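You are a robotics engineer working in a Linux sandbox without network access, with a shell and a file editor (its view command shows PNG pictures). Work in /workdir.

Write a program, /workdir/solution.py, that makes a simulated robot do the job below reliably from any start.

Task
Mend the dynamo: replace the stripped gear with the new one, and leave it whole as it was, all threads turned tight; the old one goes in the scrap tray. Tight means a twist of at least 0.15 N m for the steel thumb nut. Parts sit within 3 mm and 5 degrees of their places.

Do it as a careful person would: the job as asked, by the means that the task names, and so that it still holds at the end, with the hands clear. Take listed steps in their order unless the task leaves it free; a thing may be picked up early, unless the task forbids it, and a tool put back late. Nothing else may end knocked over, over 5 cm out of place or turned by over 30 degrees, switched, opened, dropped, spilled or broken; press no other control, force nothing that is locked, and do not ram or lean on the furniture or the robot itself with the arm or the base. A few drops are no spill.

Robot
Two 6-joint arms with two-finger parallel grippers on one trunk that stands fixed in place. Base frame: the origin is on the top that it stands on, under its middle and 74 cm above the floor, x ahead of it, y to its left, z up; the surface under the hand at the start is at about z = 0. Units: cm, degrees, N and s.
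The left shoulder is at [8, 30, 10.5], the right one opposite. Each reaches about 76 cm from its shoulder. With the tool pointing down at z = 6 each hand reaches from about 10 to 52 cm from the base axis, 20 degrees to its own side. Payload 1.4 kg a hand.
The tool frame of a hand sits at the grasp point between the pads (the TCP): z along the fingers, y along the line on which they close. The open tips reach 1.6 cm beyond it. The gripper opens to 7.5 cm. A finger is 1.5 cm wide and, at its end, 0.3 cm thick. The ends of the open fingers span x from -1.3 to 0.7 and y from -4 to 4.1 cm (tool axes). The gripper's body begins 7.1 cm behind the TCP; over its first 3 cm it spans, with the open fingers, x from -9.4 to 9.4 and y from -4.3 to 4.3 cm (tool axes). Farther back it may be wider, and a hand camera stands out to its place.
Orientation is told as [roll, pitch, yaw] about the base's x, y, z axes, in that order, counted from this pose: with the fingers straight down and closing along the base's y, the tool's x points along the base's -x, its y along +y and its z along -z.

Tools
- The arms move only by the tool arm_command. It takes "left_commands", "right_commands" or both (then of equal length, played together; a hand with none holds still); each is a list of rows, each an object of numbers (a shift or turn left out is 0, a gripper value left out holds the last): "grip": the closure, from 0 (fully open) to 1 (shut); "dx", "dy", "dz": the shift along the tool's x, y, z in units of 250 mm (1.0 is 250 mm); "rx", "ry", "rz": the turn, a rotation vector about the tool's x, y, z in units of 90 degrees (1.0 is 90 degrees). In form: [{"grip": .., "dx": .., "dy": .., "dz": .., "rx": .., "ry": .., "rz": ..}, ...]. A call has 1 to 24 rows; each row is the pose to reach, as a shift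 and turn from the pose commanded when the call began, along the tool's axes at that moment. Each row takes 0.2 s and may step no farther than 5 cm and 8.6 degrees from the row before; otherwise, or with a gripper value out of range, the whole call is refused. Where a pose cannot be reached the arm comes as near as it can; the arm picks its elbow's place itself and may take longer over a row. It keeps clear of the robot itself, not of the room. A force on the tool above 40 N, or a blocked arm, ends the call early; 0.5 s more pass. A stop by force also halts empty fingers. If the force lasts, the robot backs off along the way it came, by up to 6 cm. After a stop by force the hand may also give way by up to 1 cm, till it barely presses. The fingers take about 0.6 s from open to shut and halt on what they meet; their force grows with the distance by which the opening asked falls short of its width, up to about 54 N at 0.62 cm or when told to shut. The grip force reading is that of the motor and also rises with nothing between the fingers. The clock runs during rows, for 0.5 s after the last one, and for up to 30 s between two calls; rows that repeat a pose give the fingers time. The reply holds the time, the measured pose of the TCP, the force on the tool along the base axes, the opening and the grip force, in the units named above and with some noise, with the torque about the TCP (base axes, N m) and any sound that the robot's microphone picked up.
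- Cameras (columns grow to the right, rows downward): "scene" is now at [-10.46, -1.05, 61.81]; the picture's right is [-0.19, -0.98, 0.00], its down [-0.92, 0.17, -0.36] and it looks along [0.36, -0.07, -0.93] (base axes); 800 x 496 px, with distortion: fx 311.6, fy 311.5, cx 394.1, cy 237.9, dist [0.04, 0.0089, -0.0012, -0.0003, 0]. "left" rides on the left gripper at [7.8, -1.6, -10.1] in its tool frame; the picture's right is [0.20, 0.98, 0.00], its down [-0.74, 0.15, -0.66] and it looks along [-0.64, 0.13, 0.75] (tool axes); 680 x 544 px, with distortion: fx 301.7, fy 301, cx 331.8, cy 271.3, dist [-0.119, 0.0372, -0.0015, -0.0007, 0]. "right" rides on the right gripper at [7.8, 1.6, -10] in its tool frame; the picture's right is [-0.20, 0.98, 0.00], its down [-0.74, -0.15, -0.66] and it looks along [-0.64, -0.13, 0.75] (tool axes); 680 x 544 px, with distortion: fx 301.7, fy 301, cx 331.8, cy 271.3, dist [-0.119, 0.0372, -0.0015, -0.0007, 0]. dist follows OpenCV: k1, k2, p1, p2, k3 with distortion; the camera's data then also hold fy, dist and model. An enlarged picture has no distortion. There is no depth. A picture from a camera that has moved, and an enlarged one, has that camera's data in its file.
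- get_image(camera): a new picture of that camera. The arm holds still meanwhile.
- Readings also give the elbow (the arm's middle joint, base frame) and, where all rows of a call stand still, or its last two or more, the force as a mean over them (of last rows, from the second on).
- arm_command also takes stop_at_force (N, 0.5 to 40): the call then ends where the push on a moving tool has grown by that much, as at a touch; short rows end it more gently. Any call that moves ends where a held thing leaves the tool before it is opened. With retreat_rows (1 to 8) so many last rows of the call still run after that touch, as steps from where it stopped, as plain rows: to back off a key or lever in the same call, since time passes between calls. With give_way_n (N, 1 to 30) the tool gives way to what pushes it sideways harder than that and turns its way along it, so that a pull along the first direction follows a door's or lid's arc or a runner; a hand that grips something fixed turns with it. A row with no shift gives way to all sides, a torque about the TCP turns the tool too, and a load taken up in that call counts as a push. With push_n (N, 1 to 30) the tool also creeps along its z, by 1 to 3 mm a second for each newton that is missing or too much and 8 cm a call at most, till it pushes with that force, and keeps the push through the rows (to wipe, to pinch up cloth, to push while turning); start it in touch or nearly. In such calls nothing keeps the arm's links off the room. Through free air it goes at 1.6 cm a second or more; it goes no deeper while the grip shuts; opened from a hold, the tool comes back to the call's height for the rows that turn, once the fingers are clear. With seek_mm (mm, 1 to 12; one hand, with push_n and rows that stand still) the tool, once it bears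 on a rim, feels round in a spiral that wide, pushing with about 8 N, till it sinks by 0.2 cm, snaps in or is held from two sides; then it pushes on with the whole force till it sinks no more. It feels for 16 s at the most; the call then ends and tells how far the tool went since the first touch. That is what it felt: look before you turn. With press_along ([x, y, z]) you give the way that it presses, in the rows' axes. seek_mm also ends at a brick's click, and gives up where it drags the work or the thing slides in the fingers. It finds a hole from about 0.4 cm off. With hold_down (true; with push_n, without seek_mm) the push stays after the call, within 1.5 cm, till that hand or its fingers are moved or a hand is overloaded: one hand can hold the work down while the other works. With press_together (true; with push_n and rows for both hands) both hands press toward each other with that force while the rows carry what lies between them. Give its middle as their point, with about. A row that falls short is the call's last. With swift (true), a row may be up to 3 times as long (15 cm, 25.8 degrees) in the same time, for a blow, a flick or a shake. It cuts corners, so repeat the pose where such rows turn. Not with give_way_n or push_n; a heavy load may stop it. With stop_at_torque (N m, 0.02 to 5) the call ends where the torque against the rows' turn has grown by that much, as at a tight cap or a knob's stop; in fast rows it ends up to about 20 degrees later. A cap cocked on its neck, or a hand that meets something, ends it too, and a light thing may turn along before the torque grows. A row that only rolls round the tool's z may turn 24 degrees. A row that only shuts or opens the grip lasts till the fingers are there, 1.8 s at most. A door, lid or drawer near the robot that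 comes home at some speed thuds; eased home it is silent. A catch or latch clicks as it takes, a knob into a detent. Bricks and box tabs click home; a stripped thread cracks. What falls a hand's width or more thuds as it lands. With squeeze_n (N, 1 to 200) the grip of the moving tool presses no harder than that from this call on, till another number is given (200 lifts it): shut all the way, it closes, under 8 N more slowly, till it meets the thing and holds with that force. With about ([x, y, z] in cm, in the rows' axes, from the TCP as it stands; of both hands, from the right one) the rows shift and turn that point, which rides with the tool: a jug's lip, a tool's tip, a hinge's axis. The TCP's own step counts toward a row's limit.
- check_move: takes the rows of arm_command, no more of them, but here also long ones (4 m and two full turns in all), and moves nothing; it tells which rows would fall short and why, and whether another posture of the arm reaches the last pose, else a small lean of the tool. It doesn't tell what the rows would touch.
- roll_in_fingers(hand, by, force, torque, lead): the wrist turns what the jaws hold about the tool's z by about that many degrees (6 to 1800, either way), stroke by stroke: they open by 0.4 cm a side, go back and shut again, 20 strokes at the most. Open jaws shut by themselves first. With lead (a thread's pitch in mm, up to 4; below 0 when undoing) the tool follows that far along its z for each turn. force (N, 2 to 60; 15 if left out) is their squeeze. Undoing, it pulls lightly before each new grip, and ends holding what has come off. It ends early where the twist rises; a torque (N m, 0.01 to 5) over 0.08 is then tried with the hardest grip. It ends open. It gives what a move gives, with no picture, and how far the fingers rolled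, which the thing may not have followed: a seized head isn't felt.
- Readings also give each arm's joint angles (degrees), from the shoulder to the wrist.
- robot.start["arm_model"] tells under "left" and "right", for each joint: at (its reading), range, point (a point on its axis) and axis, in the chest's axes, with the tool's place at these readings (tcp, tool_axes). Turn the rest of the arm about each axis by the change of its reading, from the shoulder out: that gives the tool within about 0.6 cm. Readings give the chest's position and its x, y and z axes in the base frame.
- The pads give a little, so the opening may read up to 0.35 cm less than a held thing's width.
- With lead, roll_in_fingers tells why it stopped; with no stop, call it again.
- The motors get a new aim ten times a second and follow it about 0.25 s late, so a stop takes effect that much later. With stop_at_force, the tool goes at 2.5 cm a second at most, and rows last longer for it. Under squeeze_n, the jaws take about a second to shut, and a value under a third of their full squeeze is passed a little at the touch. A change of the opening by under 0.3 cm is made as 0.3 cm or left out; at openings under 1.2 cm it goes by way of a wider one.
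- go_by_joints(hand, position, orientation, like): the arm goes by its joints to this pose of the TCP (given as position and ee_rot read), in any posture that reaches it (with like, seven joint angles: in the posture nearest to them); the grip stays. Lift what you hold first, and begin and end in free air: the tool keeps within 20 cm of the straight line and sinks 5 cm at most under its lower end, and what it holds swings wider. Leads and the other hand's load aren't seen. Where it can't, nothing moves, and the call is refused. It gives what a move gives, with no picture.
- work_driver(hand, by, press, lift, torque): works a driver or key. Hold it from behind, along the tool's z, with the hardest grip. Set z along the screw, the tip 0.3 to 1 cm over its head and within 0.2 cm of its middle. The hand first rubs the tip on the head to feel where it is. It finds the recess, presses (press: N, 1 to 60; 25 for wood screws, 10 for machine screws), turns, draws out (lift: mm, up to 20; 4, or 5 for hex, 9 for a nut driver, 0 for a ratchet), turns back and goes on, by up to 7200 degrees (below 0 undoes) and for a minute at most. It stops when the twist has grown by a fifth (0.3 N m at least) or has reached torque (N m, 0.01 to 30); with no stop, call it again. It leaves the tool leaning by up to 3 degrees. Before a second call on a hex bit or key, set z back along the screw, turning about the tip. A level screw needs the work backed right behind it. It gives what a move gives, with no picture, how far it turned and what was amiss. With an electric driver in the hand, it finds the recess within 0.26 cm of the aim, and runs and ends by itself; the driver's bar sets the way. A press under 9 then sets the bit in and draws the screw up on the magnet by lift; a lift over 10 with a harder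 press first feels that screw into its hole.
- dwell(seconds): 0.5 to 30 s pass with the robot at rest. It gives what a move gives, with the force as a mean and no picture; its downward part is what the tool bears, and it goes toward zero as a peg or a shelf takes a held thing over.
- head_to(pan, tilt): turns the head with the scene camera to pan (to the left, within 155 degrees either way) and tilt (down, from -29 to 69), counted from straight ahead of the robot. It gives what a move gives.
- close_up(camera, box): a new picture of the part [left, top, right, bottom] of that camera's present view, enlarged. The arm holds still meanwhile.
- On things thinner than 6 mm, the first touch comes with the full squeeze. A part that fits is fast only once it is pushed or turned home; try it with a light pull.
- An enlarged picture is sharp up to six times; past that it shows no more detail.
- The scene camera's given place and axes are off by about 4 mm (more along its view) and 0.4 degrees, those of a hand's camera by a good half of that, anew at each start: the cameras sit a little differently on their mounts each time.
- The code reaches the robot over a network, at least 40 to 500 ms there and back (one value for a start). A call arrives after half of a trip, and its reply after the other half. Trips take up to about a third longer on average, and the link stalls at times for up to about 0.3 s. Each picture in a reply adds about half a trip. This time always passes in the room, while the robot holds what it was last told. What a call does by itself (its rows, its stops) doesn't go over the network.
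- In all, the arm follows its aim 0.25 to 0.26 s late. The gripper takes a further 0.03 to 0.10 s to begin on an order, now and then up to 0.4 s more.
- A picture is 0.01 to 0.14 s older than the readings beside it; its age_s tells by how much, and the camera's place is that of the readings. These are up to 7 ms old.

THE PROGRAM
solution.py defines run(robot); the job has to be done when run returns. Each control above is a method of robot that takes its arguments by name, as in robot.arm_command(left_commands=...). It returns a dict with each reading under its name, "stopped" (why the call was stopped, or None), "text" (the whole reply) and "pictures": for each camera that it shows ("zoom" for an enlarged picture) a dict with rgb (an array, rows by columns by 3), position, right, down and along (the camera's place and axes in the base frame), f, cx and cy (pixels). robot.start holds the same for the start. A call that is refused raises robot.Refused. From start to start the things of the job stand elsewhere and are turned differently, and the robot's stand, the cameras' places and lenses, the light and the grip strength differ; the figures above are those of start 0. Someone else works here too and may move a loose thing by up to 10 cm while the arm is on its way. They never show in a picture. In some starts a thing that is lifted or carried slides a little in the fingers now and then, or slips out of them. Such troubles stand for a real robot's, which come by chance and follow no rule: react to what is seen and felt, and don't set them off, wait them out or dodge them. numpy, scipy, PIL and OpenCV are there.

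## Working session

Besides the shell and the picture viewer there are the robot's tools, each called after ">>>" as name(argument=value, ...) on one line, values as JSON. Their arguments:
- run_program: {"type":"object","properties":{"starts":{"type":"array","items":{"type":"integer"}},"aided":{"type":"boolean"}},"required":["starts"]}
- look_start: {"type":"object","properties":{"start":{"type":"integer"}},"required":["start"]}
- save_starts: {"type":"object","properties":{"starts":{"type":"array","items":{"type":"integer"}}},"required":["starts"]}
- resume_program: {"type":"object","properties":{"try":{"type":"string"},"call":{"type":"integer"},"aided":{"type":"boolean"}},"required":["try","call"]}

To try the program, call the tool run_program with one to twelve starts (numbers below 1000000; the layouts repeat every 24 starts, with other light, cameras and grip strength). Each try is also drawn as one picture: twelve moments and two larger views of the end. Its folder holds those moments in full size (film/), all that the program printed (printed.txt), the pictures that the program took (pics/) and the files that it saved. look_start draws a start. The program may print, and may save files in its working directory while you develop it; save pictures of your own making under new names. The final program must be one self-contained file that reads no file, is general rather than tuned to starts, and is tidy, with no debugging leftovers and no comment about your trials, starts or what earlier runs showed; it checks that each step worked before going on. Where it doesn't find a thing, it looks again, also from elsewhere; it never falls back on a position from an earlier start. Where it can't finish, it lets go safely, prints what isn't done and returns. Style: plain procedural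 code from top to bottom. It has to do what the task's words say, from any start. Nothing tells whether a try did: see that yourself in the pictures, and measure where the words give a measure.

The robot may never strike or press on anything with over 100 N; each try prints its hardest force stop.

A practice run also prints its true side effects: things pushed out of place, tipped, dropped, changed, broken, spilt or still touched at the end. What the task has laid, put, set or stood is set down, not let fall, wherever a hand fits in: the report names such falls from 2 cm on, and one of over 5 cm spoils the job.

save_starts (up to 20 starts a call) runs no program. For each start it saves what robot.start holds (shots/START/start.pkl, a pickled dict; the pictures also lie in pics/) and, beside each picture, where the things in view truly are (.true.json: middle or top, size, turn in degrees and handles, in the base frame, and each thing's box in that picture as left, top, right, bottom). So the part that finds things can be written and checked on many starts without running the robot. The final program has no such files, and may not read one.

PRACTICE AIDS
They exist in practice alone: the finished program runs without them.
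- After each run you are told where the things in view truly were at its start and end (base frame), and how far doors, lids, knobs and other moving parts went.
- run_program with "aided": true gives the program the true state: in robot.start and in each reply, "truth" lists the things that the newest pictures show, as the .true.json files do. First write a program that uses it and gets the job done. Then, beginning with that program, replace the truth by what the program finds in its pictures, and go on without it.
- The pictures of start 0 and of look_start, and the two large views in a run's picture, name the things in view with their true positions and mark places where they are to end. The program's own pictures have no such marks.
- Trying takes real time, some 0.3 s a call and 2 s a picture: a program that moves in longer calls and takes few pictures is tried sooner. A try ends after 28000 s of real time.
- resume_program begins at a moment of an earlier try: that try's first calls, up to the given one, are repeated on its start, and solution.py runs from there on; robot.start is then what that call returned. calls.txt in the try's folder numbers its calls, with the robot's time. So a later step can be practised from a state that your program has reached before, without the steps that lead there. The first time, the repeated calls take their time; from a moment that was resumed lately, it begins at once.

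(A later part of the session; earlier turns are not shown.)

```bash
cd /workdir/dev; sed -n 620,1230p ../solution.py
```

```text
    for pan, tilt in ((0, 69), (30, 65), (-30, 65), (0, 50), (0, 69)):
        found = spot_dynamo(pic, camera_pose(pic))
        if found is not None:
            return place_dynamo(found)
        S['read'] = S['robot'].head_to(pan=pan, tilt=tilt)
        pic = picture('scene')
    raise Trouble('the dynamo is not to be found')


def look(hand):
    """Take a picture with the hand's camera and bring what is known of the dynamo's place up to date."""
    pic = picture(hand)
    if sight_case(hand, pic):
        return pic
    for shift, turn, share in ((0.3, 1.5, 0.0), (1.5, 6.0, 0.0), (0.0, 0.0, 0.7)):
        loosen_dynamo(shift, turn)
        loosen_arm(hand, share)
        if sight_case(hand, pic, 8.0):
            return pic
    found = spot_dynamo(pic, hand_camera(hand))
    if found is not None:
        place_dynamo(found)
        if sight_case(hand, pic, 8.0):
            return pic
    find_dynamo(picture('scene'))
    return pic


def case_raised(hand, u):
    """How far the case stands above its place on the table at u; infinite where it is not seen."""
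    pic = picture(hand)
    guess = inv(hand_camera(hand)) @ dynamo()
    x, _, count = fit_case(pic, guess, prior_about(guess @ pose(-u), [0.1, 0.1, 0.15, 0.5, 2.0, 0.5]), (25, 15, 8, 4, 3))
    return carry(inv(guess) @ pose(*x) @ guess, [u, 0, 0])[2] if count > 30 else np.inf


def disc_pattern(radius, rim):
    return lambda u, v: share(np.hypot(u, v) < radius) - share(np.abs(np.hypot(u, v) - radius - rim) < rim / 2)


OUTLINES = {
    'nut': shape((circle(1.205, points=80), 1.45, 1.45), (circle(0.335), 1.45, 1.45)),
    'knob': shape((cogs(12, 2.2, 2.345, 10, 2, 144), 1.12, 2.17)),
    'new gear': shape((cogs(20, 1.77, 2.19, 6.2, 1.8, 240), 0, 0.6), (circle(0.325), 1.8, 1.8)),
    'bar': shape((line((-11, -1.6), (11, -1.6), 60), 0.5, 0.5), (line((11, 1.6), (-11, 1.6), 60), 0.5, 0.5),
                 (line((11.5, -1.4), (11.5, 1.4), 12), 0.5, 0.5), (line((-11.5, 1.4), (-11.5, -1.4), 12), 0.5, 0.5),
                 (circle(0.68, -3.5, 30), 0.5, 0.5), (circle(0.35, -10, 10), 0.5, 0.5), (circle(0.35, 10, 10), 0.5, 0.5))}


def edge_strength(pic, walls, T, shifts):
    """How much of an outline lies on edges of the picture, for a pose moved by each of many shifts along its own axes."""
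    points, outward, along = wall_outline(walls, inv(T)[:3, 3])
    normal = edge_normals(pic, T, points, outward, along)[1]
    at = project(pic, carry(T, points + shifts[:, None]))
    span = normal * max(1.5, 0.045 * pic['f'] / T[2, 3])
    change = np.linalg.norm(sample(pic['tone'], at + span) - sample(pic['tone'], at - span), axis=-1)
    return (np.minimum(change, 0.6) * within(pic, at)).mean(1)


def fit_outline(pic, name, guess, spread, shifts, turns=(0,)):
    """A thing's pose in the camera's frame, searched about a guess, and the share of its outline that fits."""
    walls = OUTLINES[name]
    shifts = np.stack(np.meshgrid(*shifts), -1).reshape(-1, 3)
    scores = [edge_strength(pic, walls, guess @ pose(rz=turn), carry(pose(rz=-turn), shifts)) for turn in turns]
    i, j = np.unravel_index(np.argmax(scores), np.shape(scores))
    guess = guess @ pose(rz=turns[i])
    x = numbers(guess @ pose(*carry(pose(rz=-turns[i]), shifts[j])) @ inv(guess))
    prior = prior_about(guess @ pose(rz=-turns[i]), spread)
    for reach in np.maximum(np.array([0.12, 0.06, 0.04]) * pic['f'] / guess[2, 3], 2.5):
        T = pose(*x) @ guess
        points, outward, along = wall_outline(walls, inv(T)[:3, 3])
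        at, normal = edge_normals(pic, T, points, outward, along)
        offset, fall = find_steps(pic['tone'], at, normal, reach)
        seen = at + normal * sharpen_steps(pic, at, normal, offset)[:, None]
        use = within(pic, seen) & (fall > 0.1)
        x, error, _ = robust_fit(lambda x: np.sum((project(pic, carry(pose(*x) @ guess, points)) - seen) * normal, 1)[use],
                                 x, reach / 3, prior)
    return pose(*x) @ guess, np.sum(np.abs(error) < reach / 2) / max(within(pic, at).sum(), 1)


def bar_pattern(u, v):
    beyond = np.maximum(np.abs(u) - 11.5, np.abs(v) - 1.6)
    return share(beyond < 0) - share((beyond > 0.4) & (beyond < 1.4))


# For each loose part: the level of its widest face and of the fingertips above its foot, its width in the grip,
# the grip's force, the angle after which it looks the same, and its pattern in a plan view.
PARTS = {
    'knob': dict(level=1.7, tips=0.65, width=4.42, force=40, period=30, size=4.5, pattern=disc_pattern(2.1, 1.3)),
    'nut': dict(level=1.45, tips=0.4, width=2.44, force=25, period=0, size=2.5, pattern=disc_pattern(1.1, 0.7)),
    'bar': dict(level=0.5, tips=-0.9, width=3.15, force=45, period=180, size=13.5, pattern=bar_pattern),
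    'new gear': dict(level=0.6, tips=0.85, width=1.75, force=30, period=18, size=4, pattern=disc_pattern(1.9, 1.0)),
    'old gear': dict(level=0.6, tips=0.85, width=1.75, force=30, period=18, size=4, pattern=disc_pattern(1.8, 1.0))}
OUTLINES['old gear'] = OUTLINES['new gear']
NEAR = np.arange(-0.42, 0.43, 0.06)


def turns_of(name):
    period = PARTS[name]['period']
    return np.arange(-period / 2, period / 2, 3) if 0 < period < 90 else (0,)


def on_case(point):
    u, v, _ = carry(inv(dynamo()), point)
    return abs(u) < CASE_HIGH[0] and abs(v) < CASE_HIGH[1]


def colour_of(name):
    return is_yellow if name == 'new gear' else is_plain


def patches(hand, pic, name, near, radius):
    """Places within a radius of a pose that have a part's colour and size, each as a score and a pose."""
    part, found = PARTS[name], []
    reach, yaws = np.full(2, radius + part['size']), np.arange(-90, 90, 2) if name == 'bar' else [0]
    floors = [pose(*near[:2, 3], z, rz=heading(near)) for z in (0.3 if 'gear' in name else 0.0, CASE_HIGH[2])]
    for floor in floors + [near] * int(lean_of(near) > 3):
        grid, colour, seen = plan_view(pic, inv(floor) @ hand_camera(hand), part['level'], -reach, reach,
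                                       max(0.1, reach[0] / 130))
        for score, T in best_places(grid, colour_of(name)(colour) & seen, part['size'], part['pattern'], yaws, 5):
            away, T = np.linalg.norm(T[:2, 3]), floor @ T
            if score > 0.3 and away < radius and on_case(T[:3, 3]) == (T[2, 3] > 3):
                found.append((score - 0.02 * away, T))
    return found


def spot(hand, pic, name, near):
    """The pose of a part that stands upright at or about a place, from a hand's picture, or None."""
    camera = hand_camera(hand)
    places = sorted([(0.6, near)] + patches(hand, pic, name, near, 15), key=lambda patch: -patch[0])
    fits = (fit_outline(pic, name, inv(camera) @ T, (0.4, 0.4, 0.02, 0.2, 0.2, 4), (NEAR, NEAR, [0]), turns_of(name))
            for _, T in places)
    for found, fit in sorted(fits, key=lambda fit: -fit[1]) if name == 'bar' else fits:
        if fit > (0.45 if name == 'old gear' else 0.55):
            return camera @ found
    return None


def spot_closely(hand, name, near, levels):
    """The same from a close-up, for a part that is close below the hand."""
    if name == 'bar':
        pic = picture(hand)
    else:
        pic = enlarged(hand, carry(inv(true_pose(hand)) @ near, [0, 0, PARTS[name]['level']]), 2 * PARTS[name]['size'])
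    camera = hand_camera(hand)
    found, fit = fit_outline(pic, name, inv(camera) @ near, (0.4, 0.4, 0.2, 1, 1, 2), (NEAR * 1.5, NEAR * 1.5, levels),
                             turns_of(name))
    return camera @ found if fit > 0.5 else None


def spot_tray(pic, camera):
    """The middle of the red tray, or None."""
    grid, colour, seen = plan_view(pic, camera, 1.2, (0, -45), (45, 15), 0.3)
    score, found = best_places(grid, is_red(colour) & seen, 11, disc_pattern(5.5, 2.5), [0])[0]
    return found[:2, 3] if score > 0.42 else None


def tooth_phase(pic, camera, middle, radius, count, values):
    """The angle at which a wheel has a tooth, from a ring of its picture through the teeth."""
    places = circle(radius, points=count * 12)[0]
    ring = sample(values, project(pic, carry(inv(camera), np.c_[places, np.zeros(len(places))] + middle)))
    wave = np.mean(ring * np.exp(1j * count * np.arctan2(places[:, 1], places[:, 0])))
    return np.degrees(np.angle(wave)) / count


def in_hand(hand, name, expected):
    """The pose of the held part in the tool frame, or None where it is not seen there."""
    along, up, camera = np.arange(-0.7, 0.71, 0.05), np.arange(-0.9, 0.46, 0.15), S['mount'][hand]
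    if name == 'bar':
        pic = picture(hand)
        x, _, z = (DOWN @ expected)[:3, 3]
        square = inv(camera) @ DOWN @ pose(x, 0.06, z, rz=180 * round(heading(DOWN @ expected) / 180))
        fits = [fit_outline(pic, name, square @ pose(ry=pitch), (0.5, 0.15, 0.3, 0.5, 3, 0.7), (along, [0], up))
                for pitch in np.arange(-4.5, 6.1, 1.5)]
        found, fit = max(fits, key=lambda fit: fit[1] - 0.025 * lean_of(inv(expected) @ camera @ fit[0]))
        expected, spread, shifts, turns = camera @ found, (0.5, 0.02, 0.04, 0.2, 0.2, 0.1), (along / 2, [0], [0]), (0,)
        pic = enlarged(hand, carry(expected, [-2.5, 0, 0.5]), 7)
    else:
        fit, spread, shifts, turns = 1, (0.4, 0.15, 0.3, 0.5, 2, 4), (along, [-0.1, 0, 0.1], up), turns_of(name)
        pic = enlarged(hand, carry(expected, [0, 0, PARTS[name]['level']]), 4.6 if name == 'nut' else 7)
    found, close_fit = fit_outline(pic, name, inv(camera) @ expected, spread, shifts, turns)
    return camera @ found if min(fit, close_fit) > 0.45 else None


def level_on_axis(hand, name, home):
    """The level of a part's foot where it is on its stud, pin or shaft, or None where it is not there."""
    pic = picture(hand) if name == 'bar' else enlarged(
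        hand, carry(inv(true_pose(hand)) @ dynamo() @ home, [0, 0, PARTS[name]['level']]), 2.4 * PARTS[name]['size'])
    case = inv(hand_camera(hand)) @ dynamo()
    found, fit = fit_outline(pic, name, case @ home, (0.03, 0.03, 0.5, 0.3, 0.3, 0.3 if name == 'bar' else 4),
                             ([0], [0], np.arange(-0.3, 1.0, 0.05)), turns_of(name))
    x, y, z = (inv(home) @ inv(case) @ found)[:3, 3]
    return home[2, 3] + z if fit > 0.5 and np.hypot(x, y) < 0.25 else None


# ---------------------------------------------------------------- recognising a part that has fallen

# The parts as stacks of cylinders (radius, low, high) with further rings on their faces (radius, level); the level
# of the waist, which is the middle of the widest cylinder, the size of the smallest detail that counts, and the
# blur that smooths teeth away.
SOLIDS = {
    'nut': dict(stack=[(0.73, 0, 0.5), (1.24, 0.5, 1.47)], rings=[(0.335, 0), (0.335, 1.47)],
                waist=1.0, grain=0.08, blur=0.7),
    'knob': dict(stack=[(1.0, 0, 0.8), (2.3, 1.05, 2.1)], rings=[(0.36, 0), (1.4, 2.25)],
                 waist=1.55, grain=0.15, blur=0.7),
    'new gear': dict(stack=[(0.875, 0.6, 1.8), (1.98, 0, 0.6)], rings=[(0.325, 0), (0.325, 1.8)],
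                     waist=0.3, grain=0.17, blur=1.5),
    'bar': dict(waist=0.5, grain=0.22, blur=0.7)}
SOLIDS['old gear'] = SOLIDS['new gear']
FIELD = 64


def attitudes(name, yaw):
    if name == 'bar':
        return [pose(rz=yaw + turn) @ pose(ry=pitch) for turn in range(-88, 90, 4) for pitch in (0, 8, -8, 17, -17)]
    return [pose(rz=azimuth) @ pose(ry=lean) for lean in (0, 20, 40, 65, 90, 115, 140, 160, 180)
            for azimuth in np.linspace(0, 360, int(1 + 18 * np.sin(np.radians(lean))), endpoint=False)]


def solid_outline(name, eye):
    """Points and directions along those edges of a part that an eye sees, with the part's waist as origin."""
    solid, parts = SOLIDS[name], []
    eye = eye + [0, 0, solid['waist']]
    if name == 'bar':
        points, _, along = wall_outline(OUTLINES[name], eye)
        return points - [0, 0, solid['waist']], along
    for radius, level in [(r, z) for r, *levels in solid['stack'] for z in levels] + solid['rings']:
        a = np.linspace(0, 2 * np.pi, int(3.2 * radius / solid['grain']), endpoint=False)
        parts.append(np.stack([radius * np.cos(a), radius * np.sin(a), level + 0 * a, -np.sin(a), np.cos(a), 0 * a], 1))
    for radius, low, high in solid['stack']:
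        z = np.arange(low + solid['grain'], high, 2 * solid['grain'])
        flutes = [-0.5, -0.25, 0, 0.25, 0.5] if name == 'nut' and low < solid['waist'] < high else []
        for side in [-1, 1] + flutes if np.hypot(*eye[:2]) > 0.3 * abs(eye[2]) else ():
            a = np.arctan2(eye[1], eye[0]) + side * np.arccos(min(radius / np.hypot(*eye[:2]), 1))
            parts.append(np.stack(np.broadcast_arrays(radius * np.cos(a), radius * np.sin(a), z, 0, 0, 1), 1))
    points, along = np.hsplit(np.vstack(parts), 2)
    rays = points[:, None] + unit(eye - points)[:, None] * np.geomspace(0.1, 4, 14)[:, None]
    out, up = np.hypot(rays[..., 0], rays[..., 1]), rays[..., 2]
    hidden = np.any([(out < r - 0.01) & (up > low + 0.01) & (up < high - 0.01) for r, low, high in solid['stack']], (0, 2))
    return points[~hidden] - [0, 0, solid['waist']], along[~hidden]


def edge_view(hand, name, point):
    """A close-up, redrawn as if the camera faced a point, as a field of the doubled directions of the edges
    that lie next to the part's colour. A nut mirrors what is round it, so its edges are fainter and farther out."""
    grain, camera = SOLIDS[name]['grain'], hand_camera(hand)
    pic = picture(hand) if name == 'bar' else enlarged(hand, carry(inv(true_pose(hand)), point), 2.3 * FIELD * grain)
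    turn = Rotation.align_vectors([point - camera[:3, 3]], [camera[:3, 2]])[0].as_rotvec(degrees=True)
    T = pose(*camera[:3, 3], *turn) @ pose(*-camera[:3, 3]) @ camera
    f = np.linalg.norm(point - camera[:3, 3]) / grain
    x, y = np.meshgrid(*[np.arange(-FIELD, FIELD) / f] * 2)
    rays = carry(inv(camera) @ T, np.stack([x, y, 1 + 0 * x], -1))
    pixels = project(pic, rays)
    tone = cv2.GaussianBlur(pic['tone'], (0, 0), SOLIDS[name]['blur'] * pic['f'] / f)
    down, right = np.gradient(sample(tone, pixels), axis=(0, 1))
    field = np.sum((right + 1j * down) ** 2, -1) * in_view(pic, pixels)
    halo, faint = (11, 0.0007) if name == 'nut' else (1, 0.0016)
    coloured = cv2.dilate(np.float32(colour_of(name)(sample(pic['soft'], pixels))), np.ones((halo, halo)))
    near = np.minimum(4 * cv2.GaussianBlur(coloured, (0, 0), 2.5), 1)
    return dict(f=f, cx=FIELD, cy=FIELD, back=inv(T), field=near * field / (np.abs(field) + faint))


def template(view, name, T):
    """The pixels of a part's edges in a view, the weights that the field gets there, and the score due to chance."""
    unsteady = min(abs(wrap(lean_of(T), 90 if name == 'nut' else 180)) / 8, 1)
    T = view['back'] @ T
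    points, along = solid_outline(name, inv(T)[:3, 3])
    at = project(view, carry(T, points))
    tangent = (project(view, carry(T, points + SOLIDS[name]['grain'] * along)) - at) @ [1, 1j]
    crowd = np.exp(-np.sum((at[:, None] - at) ** 2, -1) / 4) @ np.abs(tangent)
< truncated lines 271-291 >
...] + [(dynamo() @ pose(*LAMP), 0.8)]
    others += parts_about()
    clear = np.all([np.hypot(x - T[0, 3], y - T[1, 3]) > radius + 0.5 for T, radius in others], 0) | (name == 'bar')
    borne = ((z > 4) | (beyond > -0.5)) & ((z < 3.3) | (beyond < PARTS[name]['size'] - 1.5))
    return clear & borne & ((x < 31.5) | (np.abs(y) > 29))


def likely_poses(views, name, point, turns, levels, spread):
    """For each attitude and each level, the pose of a part's waist near them that fits the views best; the best first."""
    found, grain = [], SOLIDS[name]['grain']
    spectra = [np.fft.fft2(view['field']) for view in views]
    across = np.arange(-spread, spread, grain)
    for level, heights in levels:
        middle = np.r_[point[:2], level]
        grid = np.stack(np.meshgrid(across, across, heights), -1).reshape(-1, 3) + middle
        grid = grid[could_lie(name, grid)]
        cells = [np.round(project(view, carry(view['back'], grid))).astype(int).T % (2 * FIELD) for view in views]
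        for turn in turns if len(grid) else ():
            total = 0
            for view, spectrum, (columns, rows) in zip(views, spectra, cells):
                at, weights, chance = template(view, name, pose(*middle) @ turn)
                kernel = np.zeros_like(spectrum)
                offsets = np.round(project(view, carry(view['back'], middle)) - at).astype(int) % (2 * FIELD)
                np.add.at(kernel, (offsets[:, 1], offsets[:, 0]), weights)
                scores = np.fft.ifft2(spectrum * np.fft.fft2(kernel)).real - chance
                total += (scores + cv2.dilate(scores, np.ones((3 if grain > 0.1 else 5,) * 2)) * 3)[rows, columns]
            found.append((total.max(), pose(*grid[total.argmax()]) @ turn))
    return [T for _, T in sorted(found, key=lambda entry: -entry[0])]


def refined(views, name, T):
    """Climb from a pose to the one that fits best; give the score and the pose."""
    grain, best = SOLIDS[name]['grain'], likeness(views, name, T)
    steps = np.diag([grain, grain, 0.3, 8, 3, 1.5]) if name == 'bar' else np.diag([grain, grain, 0.3, 8, 8, 0])[:5]
    for step in [sign * scale * step for scale in (1, 1, 0.4, 0.4) for step in steps for sign in (1, -1)]:
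        for _ in range(4):
            trial = pose(*step[:3]) @ T @ pose(0, 0, 0, *step[3:])
            score = likeness(views, name, trial)
            if score <= best:
                break
            best, T = score, trial
    return best, T


def best_pose(views, name, near):
    """The score and the pose of a part's waist that fit the views of a place best."""
    levels = [(level, np.arange(-1.25, 1.3, 0.25)) for level in (1.4, 4.2, 5.6, 8.2)]
    distinct, spread = [], min(38 * SOLIDS[name]['grain'], 5)
    for T in likely_poses(views, name, near[:3, 3], attitudes(name, heading(near)), levels, spread):
        if len(distinct) < 8 and all(T[:3, 2] @ U[:3, 2] < 0.98 or np.linalg.norm((T - U)[:3, 3]) > 1 for U in distinct):
            distinct.append(T)
    return max((refined(views, name, T) for T in distinct), key=lambda fit: fit[0], default=(0, near))


def waist_height(name, T):
    """How high a round part's waist lies above its lowest point."""
    solid = SOLIDS[name]
    return max(r * np.hypot(*T[:2, 2]) - (z - solid['waist']) * T[2, 2] for r, *levels in solid['stack'] for z in levels)


# ---------------------------------------------------------------- handling parts

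STUD = {'left': -10.0, 'right': 10.0}
ALONG = {'left': 0.0, 'right': 180.0}
SHAFT, PIN, LAST_GEAR, LAMP = -3.48, 1.56, 4.5, (7.1, -4.0)
# What stands on the case: the place along and across it, the radius and the top.
POSTS = [(SHAFT, 0, 3.3, 4.6), (SHAFT, 0, 1.0, 7.5), (PIN, 0, 2.2, 4.6), (PIN, 0, 0.9, 5.8), (LAST_GEAR, 0, 1.3, 4.6),
         (LAST_GEAR, 0, 0.9, 5.8), (STUD['left'], 0, 0.7, 7.1), (STUD['right'], 0, 0.7, 7.1), (*LAMP, 0.6, 5.0)]
# The bar is laid down with one end on the knob, so that the fingers reach well round it: the poses of both.
PROP, PROPPED = pose(-8.5), pose(11.5, ry=7.2) @ pose(-11.5)
PITCH, NUT_SEAT, NUT_OFF = 0.1, 6.45, 7.09
TRAVEL = 12.5
SWERVE = [pose(z=-0.4), pose(0.45, 0, -0.7, 1, 0, 2), pose(0, 0.45, -0.7, 0, 1, 2), pose(z=-0.6), pose(z=-0.3), np.eye(4)]


def home_of(hand, name):
    """A part's place in the dynamo's frame."""
    u, level = {'knob': (SHAFT, 6.65), 'bar': (0, 5.98), 'nut': (STUD[hand], NUT_SEAT)}.get(name, (PIN, 4.0))
    return pose(u, 0, level)


def over(u, v, z, yaw):
    return dynamo() @ upright(u, v, z, yaw)


def rest_pose(hand):
    return upright(21, 30 * SIDE[hand], 13, 0)


def rise(hand, z=TRAVEL, **options):
    goal = true_pose(hand)
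    goal[2, 3] = z
    return move(hand, goal, **options)


def go(hand, goal, height=TRAVEL):
    """Up, across at a safe height and carefully down."""
    here = true_pose(hand)
    if np.linalg.norm(goal[:2, 3] - here[:2, 3]) > 1.5 or abs(wrap(heading(goal) - heading(here))) > 20:
        if here[2, 3] < height - 0.5:
            rise(hand, height)
        above = pose(z=max(height - goal[2, 3], 0)) @ goal
        for station in way_round(hand, here, above) + [above] * int(goal[2, 3] < height - 0.5):
            move(hand, station)
    move(hand, goal)


def retire(hand):
    go(hand, rest_pose(hand))


def lower(hand, goal, force=6):
    """Go down the last bit slowly, till the goal or till something is met."""
    for _ in range(3):
        before = true_pose(hand)[2, 3]
        arrived = move(hand, goal, pace=0.15, stop_at_force=force)
        left = true_pose(hand)[2, 3] - goal[2, 3]
        if arrived or left < 0.5 or before - true_pose(hand)[2, 3] < 0.15:
            return


def settle(hand, aim, near=0.12):
    """Bring the open hand down to a pose that is given in the dynamo's frame, by looking and correcting."""
    for _ in range(8):
        look(hand)
        goal = dynamo() @ aim
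        error = numbers(inv(true_pose(hand)) @ goal)
        if np.hypot(*error[:2]) < near and abs(error[2]) < 1.5 * near and np.linalg.norm(error[3:]) < 1.2:
            return
        if np.hypot(*error[:2]) > (1.5 if error[2] > 1.5 else 0.7):
            above = pose(z=max(10.5, aim[2, 3] + 2) - aim[2, 3]) @ goal
            rise(hand, max(above[2, 3], true_pose(hand)[2, 3]))
            go(hand, above, above[2, 3])
        elif error[2] > 1:
            move(hand, goal, pace=0.5, stop_at_force=15)
        else:
            move(hand, goal, rest=1)
            if np.linalg.norm(error[:3]) < 2.5 * near:
                return
    if np.linalg.norm(error[:3]) > 0.5:
        raise Trouble(f'the {hand} hand does not get to its place on the dynamo')


def grip(hand, name, force=None):
    if abs(shut(hand, force or PARTS[name]['force']) - PARTS[name]['width']) < 0.25:
        S['held'][hand], S['span'][hand] = name, opening(hand)
    return S['held'][hand] == name


def lifts_alone(hand, grasp):
    """Lift what is gripped a little, a nut from under the bar's edge; where the case comes along, go down again."""
    u, v, z = carry(inv(dynamo()), grasp[:3, 3])
    if S['held'][hand] == 'nut' and 1.6 < abs(v) < 3.1 and 5 < z < 6.5:
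        move(hand, pose(*dynamo()[:2, 1] * (3.4 * np.sign(v) - v), 0.25) @ grasp, pace=0.3)
    rise(hand, z + 2.2, pace=0.3)
    if on_case(grasp[:3, 3]) and 0.5 < case_raised(hand, u) < np.inf:
        lower(hand, grasp, 20)
        return False
    return True


def let_go(hand, name):
    S['held'][hand] = None
    set_opening(hand, PARTS[name]['width'] + 1.8)


def leave(hand, name):
    """Let go and lift the open fingers clear."""
    let_go(hand, name)
    rise(hand, max(11, true_pose(hand)[2, 3]))


def grasp_yaws(hand, name, thing):
    """The hand's headings for taking up a part or setting it down, the best first."""
    if name == 'bar':
        return heading(thing) + np.array([0, 180])
    u, v, _ = carry(inv(dynamo()), thing[:3, 3])
    away = np.array([u - np.clip(u, -11.5, 11.5), v])
    distance, bearing = from_foot(hand, thing[:3, 3])
    turns = np.array([0, 30, -30, 60, -60, 90, -90, 120, -120, 180, 15, -15])
    if np.linalg.norm(away) < 6:
        yaw = heading(dynamo()) + np.degrees(np.arctan2(away[1], away[0]))
        turns = np.array([0, 30, -30, 180, 150, 210, 60, -60, 90, -90])
    elif name == 'knob':
        yaw = heading(thing)
    else:
        yaw = bearing + (45 * SIDE[hand] if distance < 18 else 0)
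    if name == 'knob':
        yaw += wrap(heading(thing) - yaw, 30)
    return yaw + turns * SIDE[hand]


def along_axis(thing, height, yaw):
    """The pose of a hand that points down a thing's axis, at a height above its foot."""
    lean = np.cross([0, 0, 1], thing[:3, 2]) * (lean_of(thing) > 3)
    return pose(*thing[:3, 3], *np.degrees(lean)) @ upright(0, 0, height, yaw)


def trespass(T):
    """By how many steps of 2 cm the gripper's body reaches into the room behind the work, where the leaflet leans."""
    x, y, z = carry(T, [[x, y, -7.1] for x in (-9.4, 9.4) for y in (-4.3, 4.3)]).T
    return np.max((x - 30 - 0.36 * z) * (np.abs(y) < 30), initial=0) // 2


def parts_about():
    """The poses and the radii of the round parts whose places are known."""
    return [(T, PARTS[name]['size'] / 2) for (hand, name), T in S['place'].items()
            if name != 'bar' and (hand, name) not in S['fallen']]


def room_below(hand, grasp):
    """How far the fingers, as open as now, can go down from a pose before they meet the table, the dynamo or a part."""
    finger = np.linspace(FINGER_HULL[:4], FINGER_HULL[4:8], 9).reshape(-1, 3)
    finger = np.vstack([finger + [0, opening(hand) / 2 - closed, 0] for closed in (0, 0.55)])
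    points = carry(grasp, np.vstack([finger, finger * [1, -1, 1]]))
    floor = CASE_HIGH[2] * (np.abs(carry(inv(dynamo()), points)[:, :2]) - CASE_HIGH[:2] < 0.3).all(1)
    posts = [(dynamo() @ pose(u, v), radius, top) for u, v, radius, top in POSTS]
    for T, radius, top in posts + [(T, radius, T[2, 3] + 2) for T, radius in parts_about()]:
        floor = np.maximum(floor, top * (np.linalg.norm(points[:, :2] - T[:2, 3], axis=1) < radius + 0.3))
    return np.min(points[:, 2] - floor)


def best_grasp(hand, name, grasps):
    """The first grasp within reach; on a fallen round part, one that has room and has not missed before."""
    def hindrance(grasp):
        if (hand, name) not in S['fallen']:
            return trespass(grasp)
        misses = sum(np.linalg.norm(numbers(inv(T) @ grasp) / [1, 1, 1, 10, 10, 10]) < 2 for T in S['missed'])
        return trespass(grasp) + 3 * misses + 4 * (room_below(hand, grasp) < -0.7)

    for grasp in grasps if name == 'bar' else sorted(grasps, key=hindrance):
        if reachable(hand, grasp):
            return grasp
    raise Trouble(f'the {name} is out of reach')


def bar_grasps(hand, bar, tried):
    """The hand's poses on the bar, as deep as there is room; first those that are free, untried and near its middle."""
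    options = []
    for shift in np.arange(-6, 7) * 1.4:
        for turn in (0, 180):
            grasp = along_axis(bar @ pose(shift), TIP, heading(bar) + turn)
            depth = min(room_below(hand, grasp) + 0.15, -PARTS['bar']['tips'])
            repeats = sum(np.linalg.norm((grasp - T)[:2, 3]) < 2 for T in tried)
            cost = 0.12 * abs(shift) + turn / 150 - 0.4 * depth + 5 * (depth < -0.5) + 2 * repeats + trespass(grasp)
            options.append((cost, grasp @ pose(z=max(depth, -0.2))))
    return [grasp for _, grasp in sorted(options, key=lambda option: option[0])]


def grasp_pose(hand, name, thing, tried=()):
    """The hand's pose on an upright part, other than those that have been tried."""
    if name == 'bar':
        return best_grasp(hand, name, bar_grasps(hand, thing, tried))
    yaws = np.roll(grasp_yaws(hand, name, thing), -len(tried))
    return best_grasp(hand, name, [along_axis(thing, PARTS[name]['tips'] + TIP, yaw) for yaw in yaws])


def viewpoints(hand, name, near):
    """Poses from which the hand's camera sees a place: from straight above, then from round about."""
    views = []
    for shift in ((0, 0), (-7, 0), (6, 0), (0, -9), (0, 9), (-7, -9), (-7, 9)):
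        x, y = near[:2, 3] + shift
        distance, bearing = from_foot(hand, np.array([np.clip(x, 12 if abs(y) < 18 else 0, 26 if abs(y) < 39 else 40), y]))
        place = carry(pose(*FOOT[hand], rz=bearing), [np.clip(distance, 15, 42), 0, TRAVEL])
        for yaw in [*grasp_yaws(hand, name, near), bearing]:
            q = joints_for(hand, upright(*place, yaw))
            if joint_margin(q) > -6 and abs(q[5]) < 108:
                views.append(upright(*place, yaw))
                break
    return views


def find(hand, name):
    """Look for an upright part where it was last known to be and round about; give its pose, or None."""
    for view in viewpoints(hand, name, S['place'][hand, name]):
        go(hand, view)
        pic = picture(hand)
        sight_case(hand, pic)
        found = spot(hand, pic, name, S['place'][hand, name])
        if found is not None:
            S['place'][hand, name] = found
            return found
    return None


def inspect(hand, name, near):
    """Look at a place from three sides for a part in any attitude; give a score and the pose of its waist."""
    place, views = viewpoints(hand, name, near)[0][:3, 3], []
    point = np.r_[near[:2, 3], 5.5 if on_case(near[:3, 3]) else 1.5]
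    for roll in np.array([-95, 0, 95]) * (1 if backward(hand, read_pose(hand))[5] * SIDE[hand] < 0 else -1):
        go(hand, upright(*place, yaw_at_roll(hand, place, roll)))
        sight_case(hand, picture(hand))
        views.append(edge_view(hand, name, point))
    score, waist = best_pose(views, name, near)
    on_open_table, by_leaflet = abs(waist[1, 3]) > 38, waist[0, 3] > 29.5 and abs(waist[1, 3]) < 29
    return score + 0.05 * on_open_table - 0.04 * by_leaflet, waist


def search(hand, name):
    """Look for a fallen part where it fell, and then at the likeliest places round about; give the pose of its waist."""
    near = S['place'][hand, name]
    tried, fits = [near], [inspect(hand, name, near)]
    for view in viewpoints(hand, name, near) * 2:
        if fits[-1][0] > 0.12 or len(fits) > 5:
            break
        go(hand, view)
        found = [(score, T) for score, T in patches(hand, picture(hand), name, near, 22)
                 if all(np.linalg.norm((T - U)[:2, 3]) > 3 for U in tried) and could_lie(name, T[:3, 3] + [0, 0, 1])]
        if found:
            tried.append(max(found, key=lambda patch: patch[0])[1])
            fits.append(inspect(hand, name, tried[-1]))
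    score, waist = max(fits, key=lambda fit: fit[0])
    if score < 0.09:
        raise Trouble(f'the {name} is not to be found')
    return waist


def footprint(length, width):
    """The pattern of an oblong, with room for the fingers about its middle and about the prop."""
    return lambda u, v: share((np.abs(u) < length / 2) & (np.abs(v) < width / 2)
                              | (np.minimum(np.hypot(u, v), np.hypot(u + length / 3, v)) < 4.2))
```

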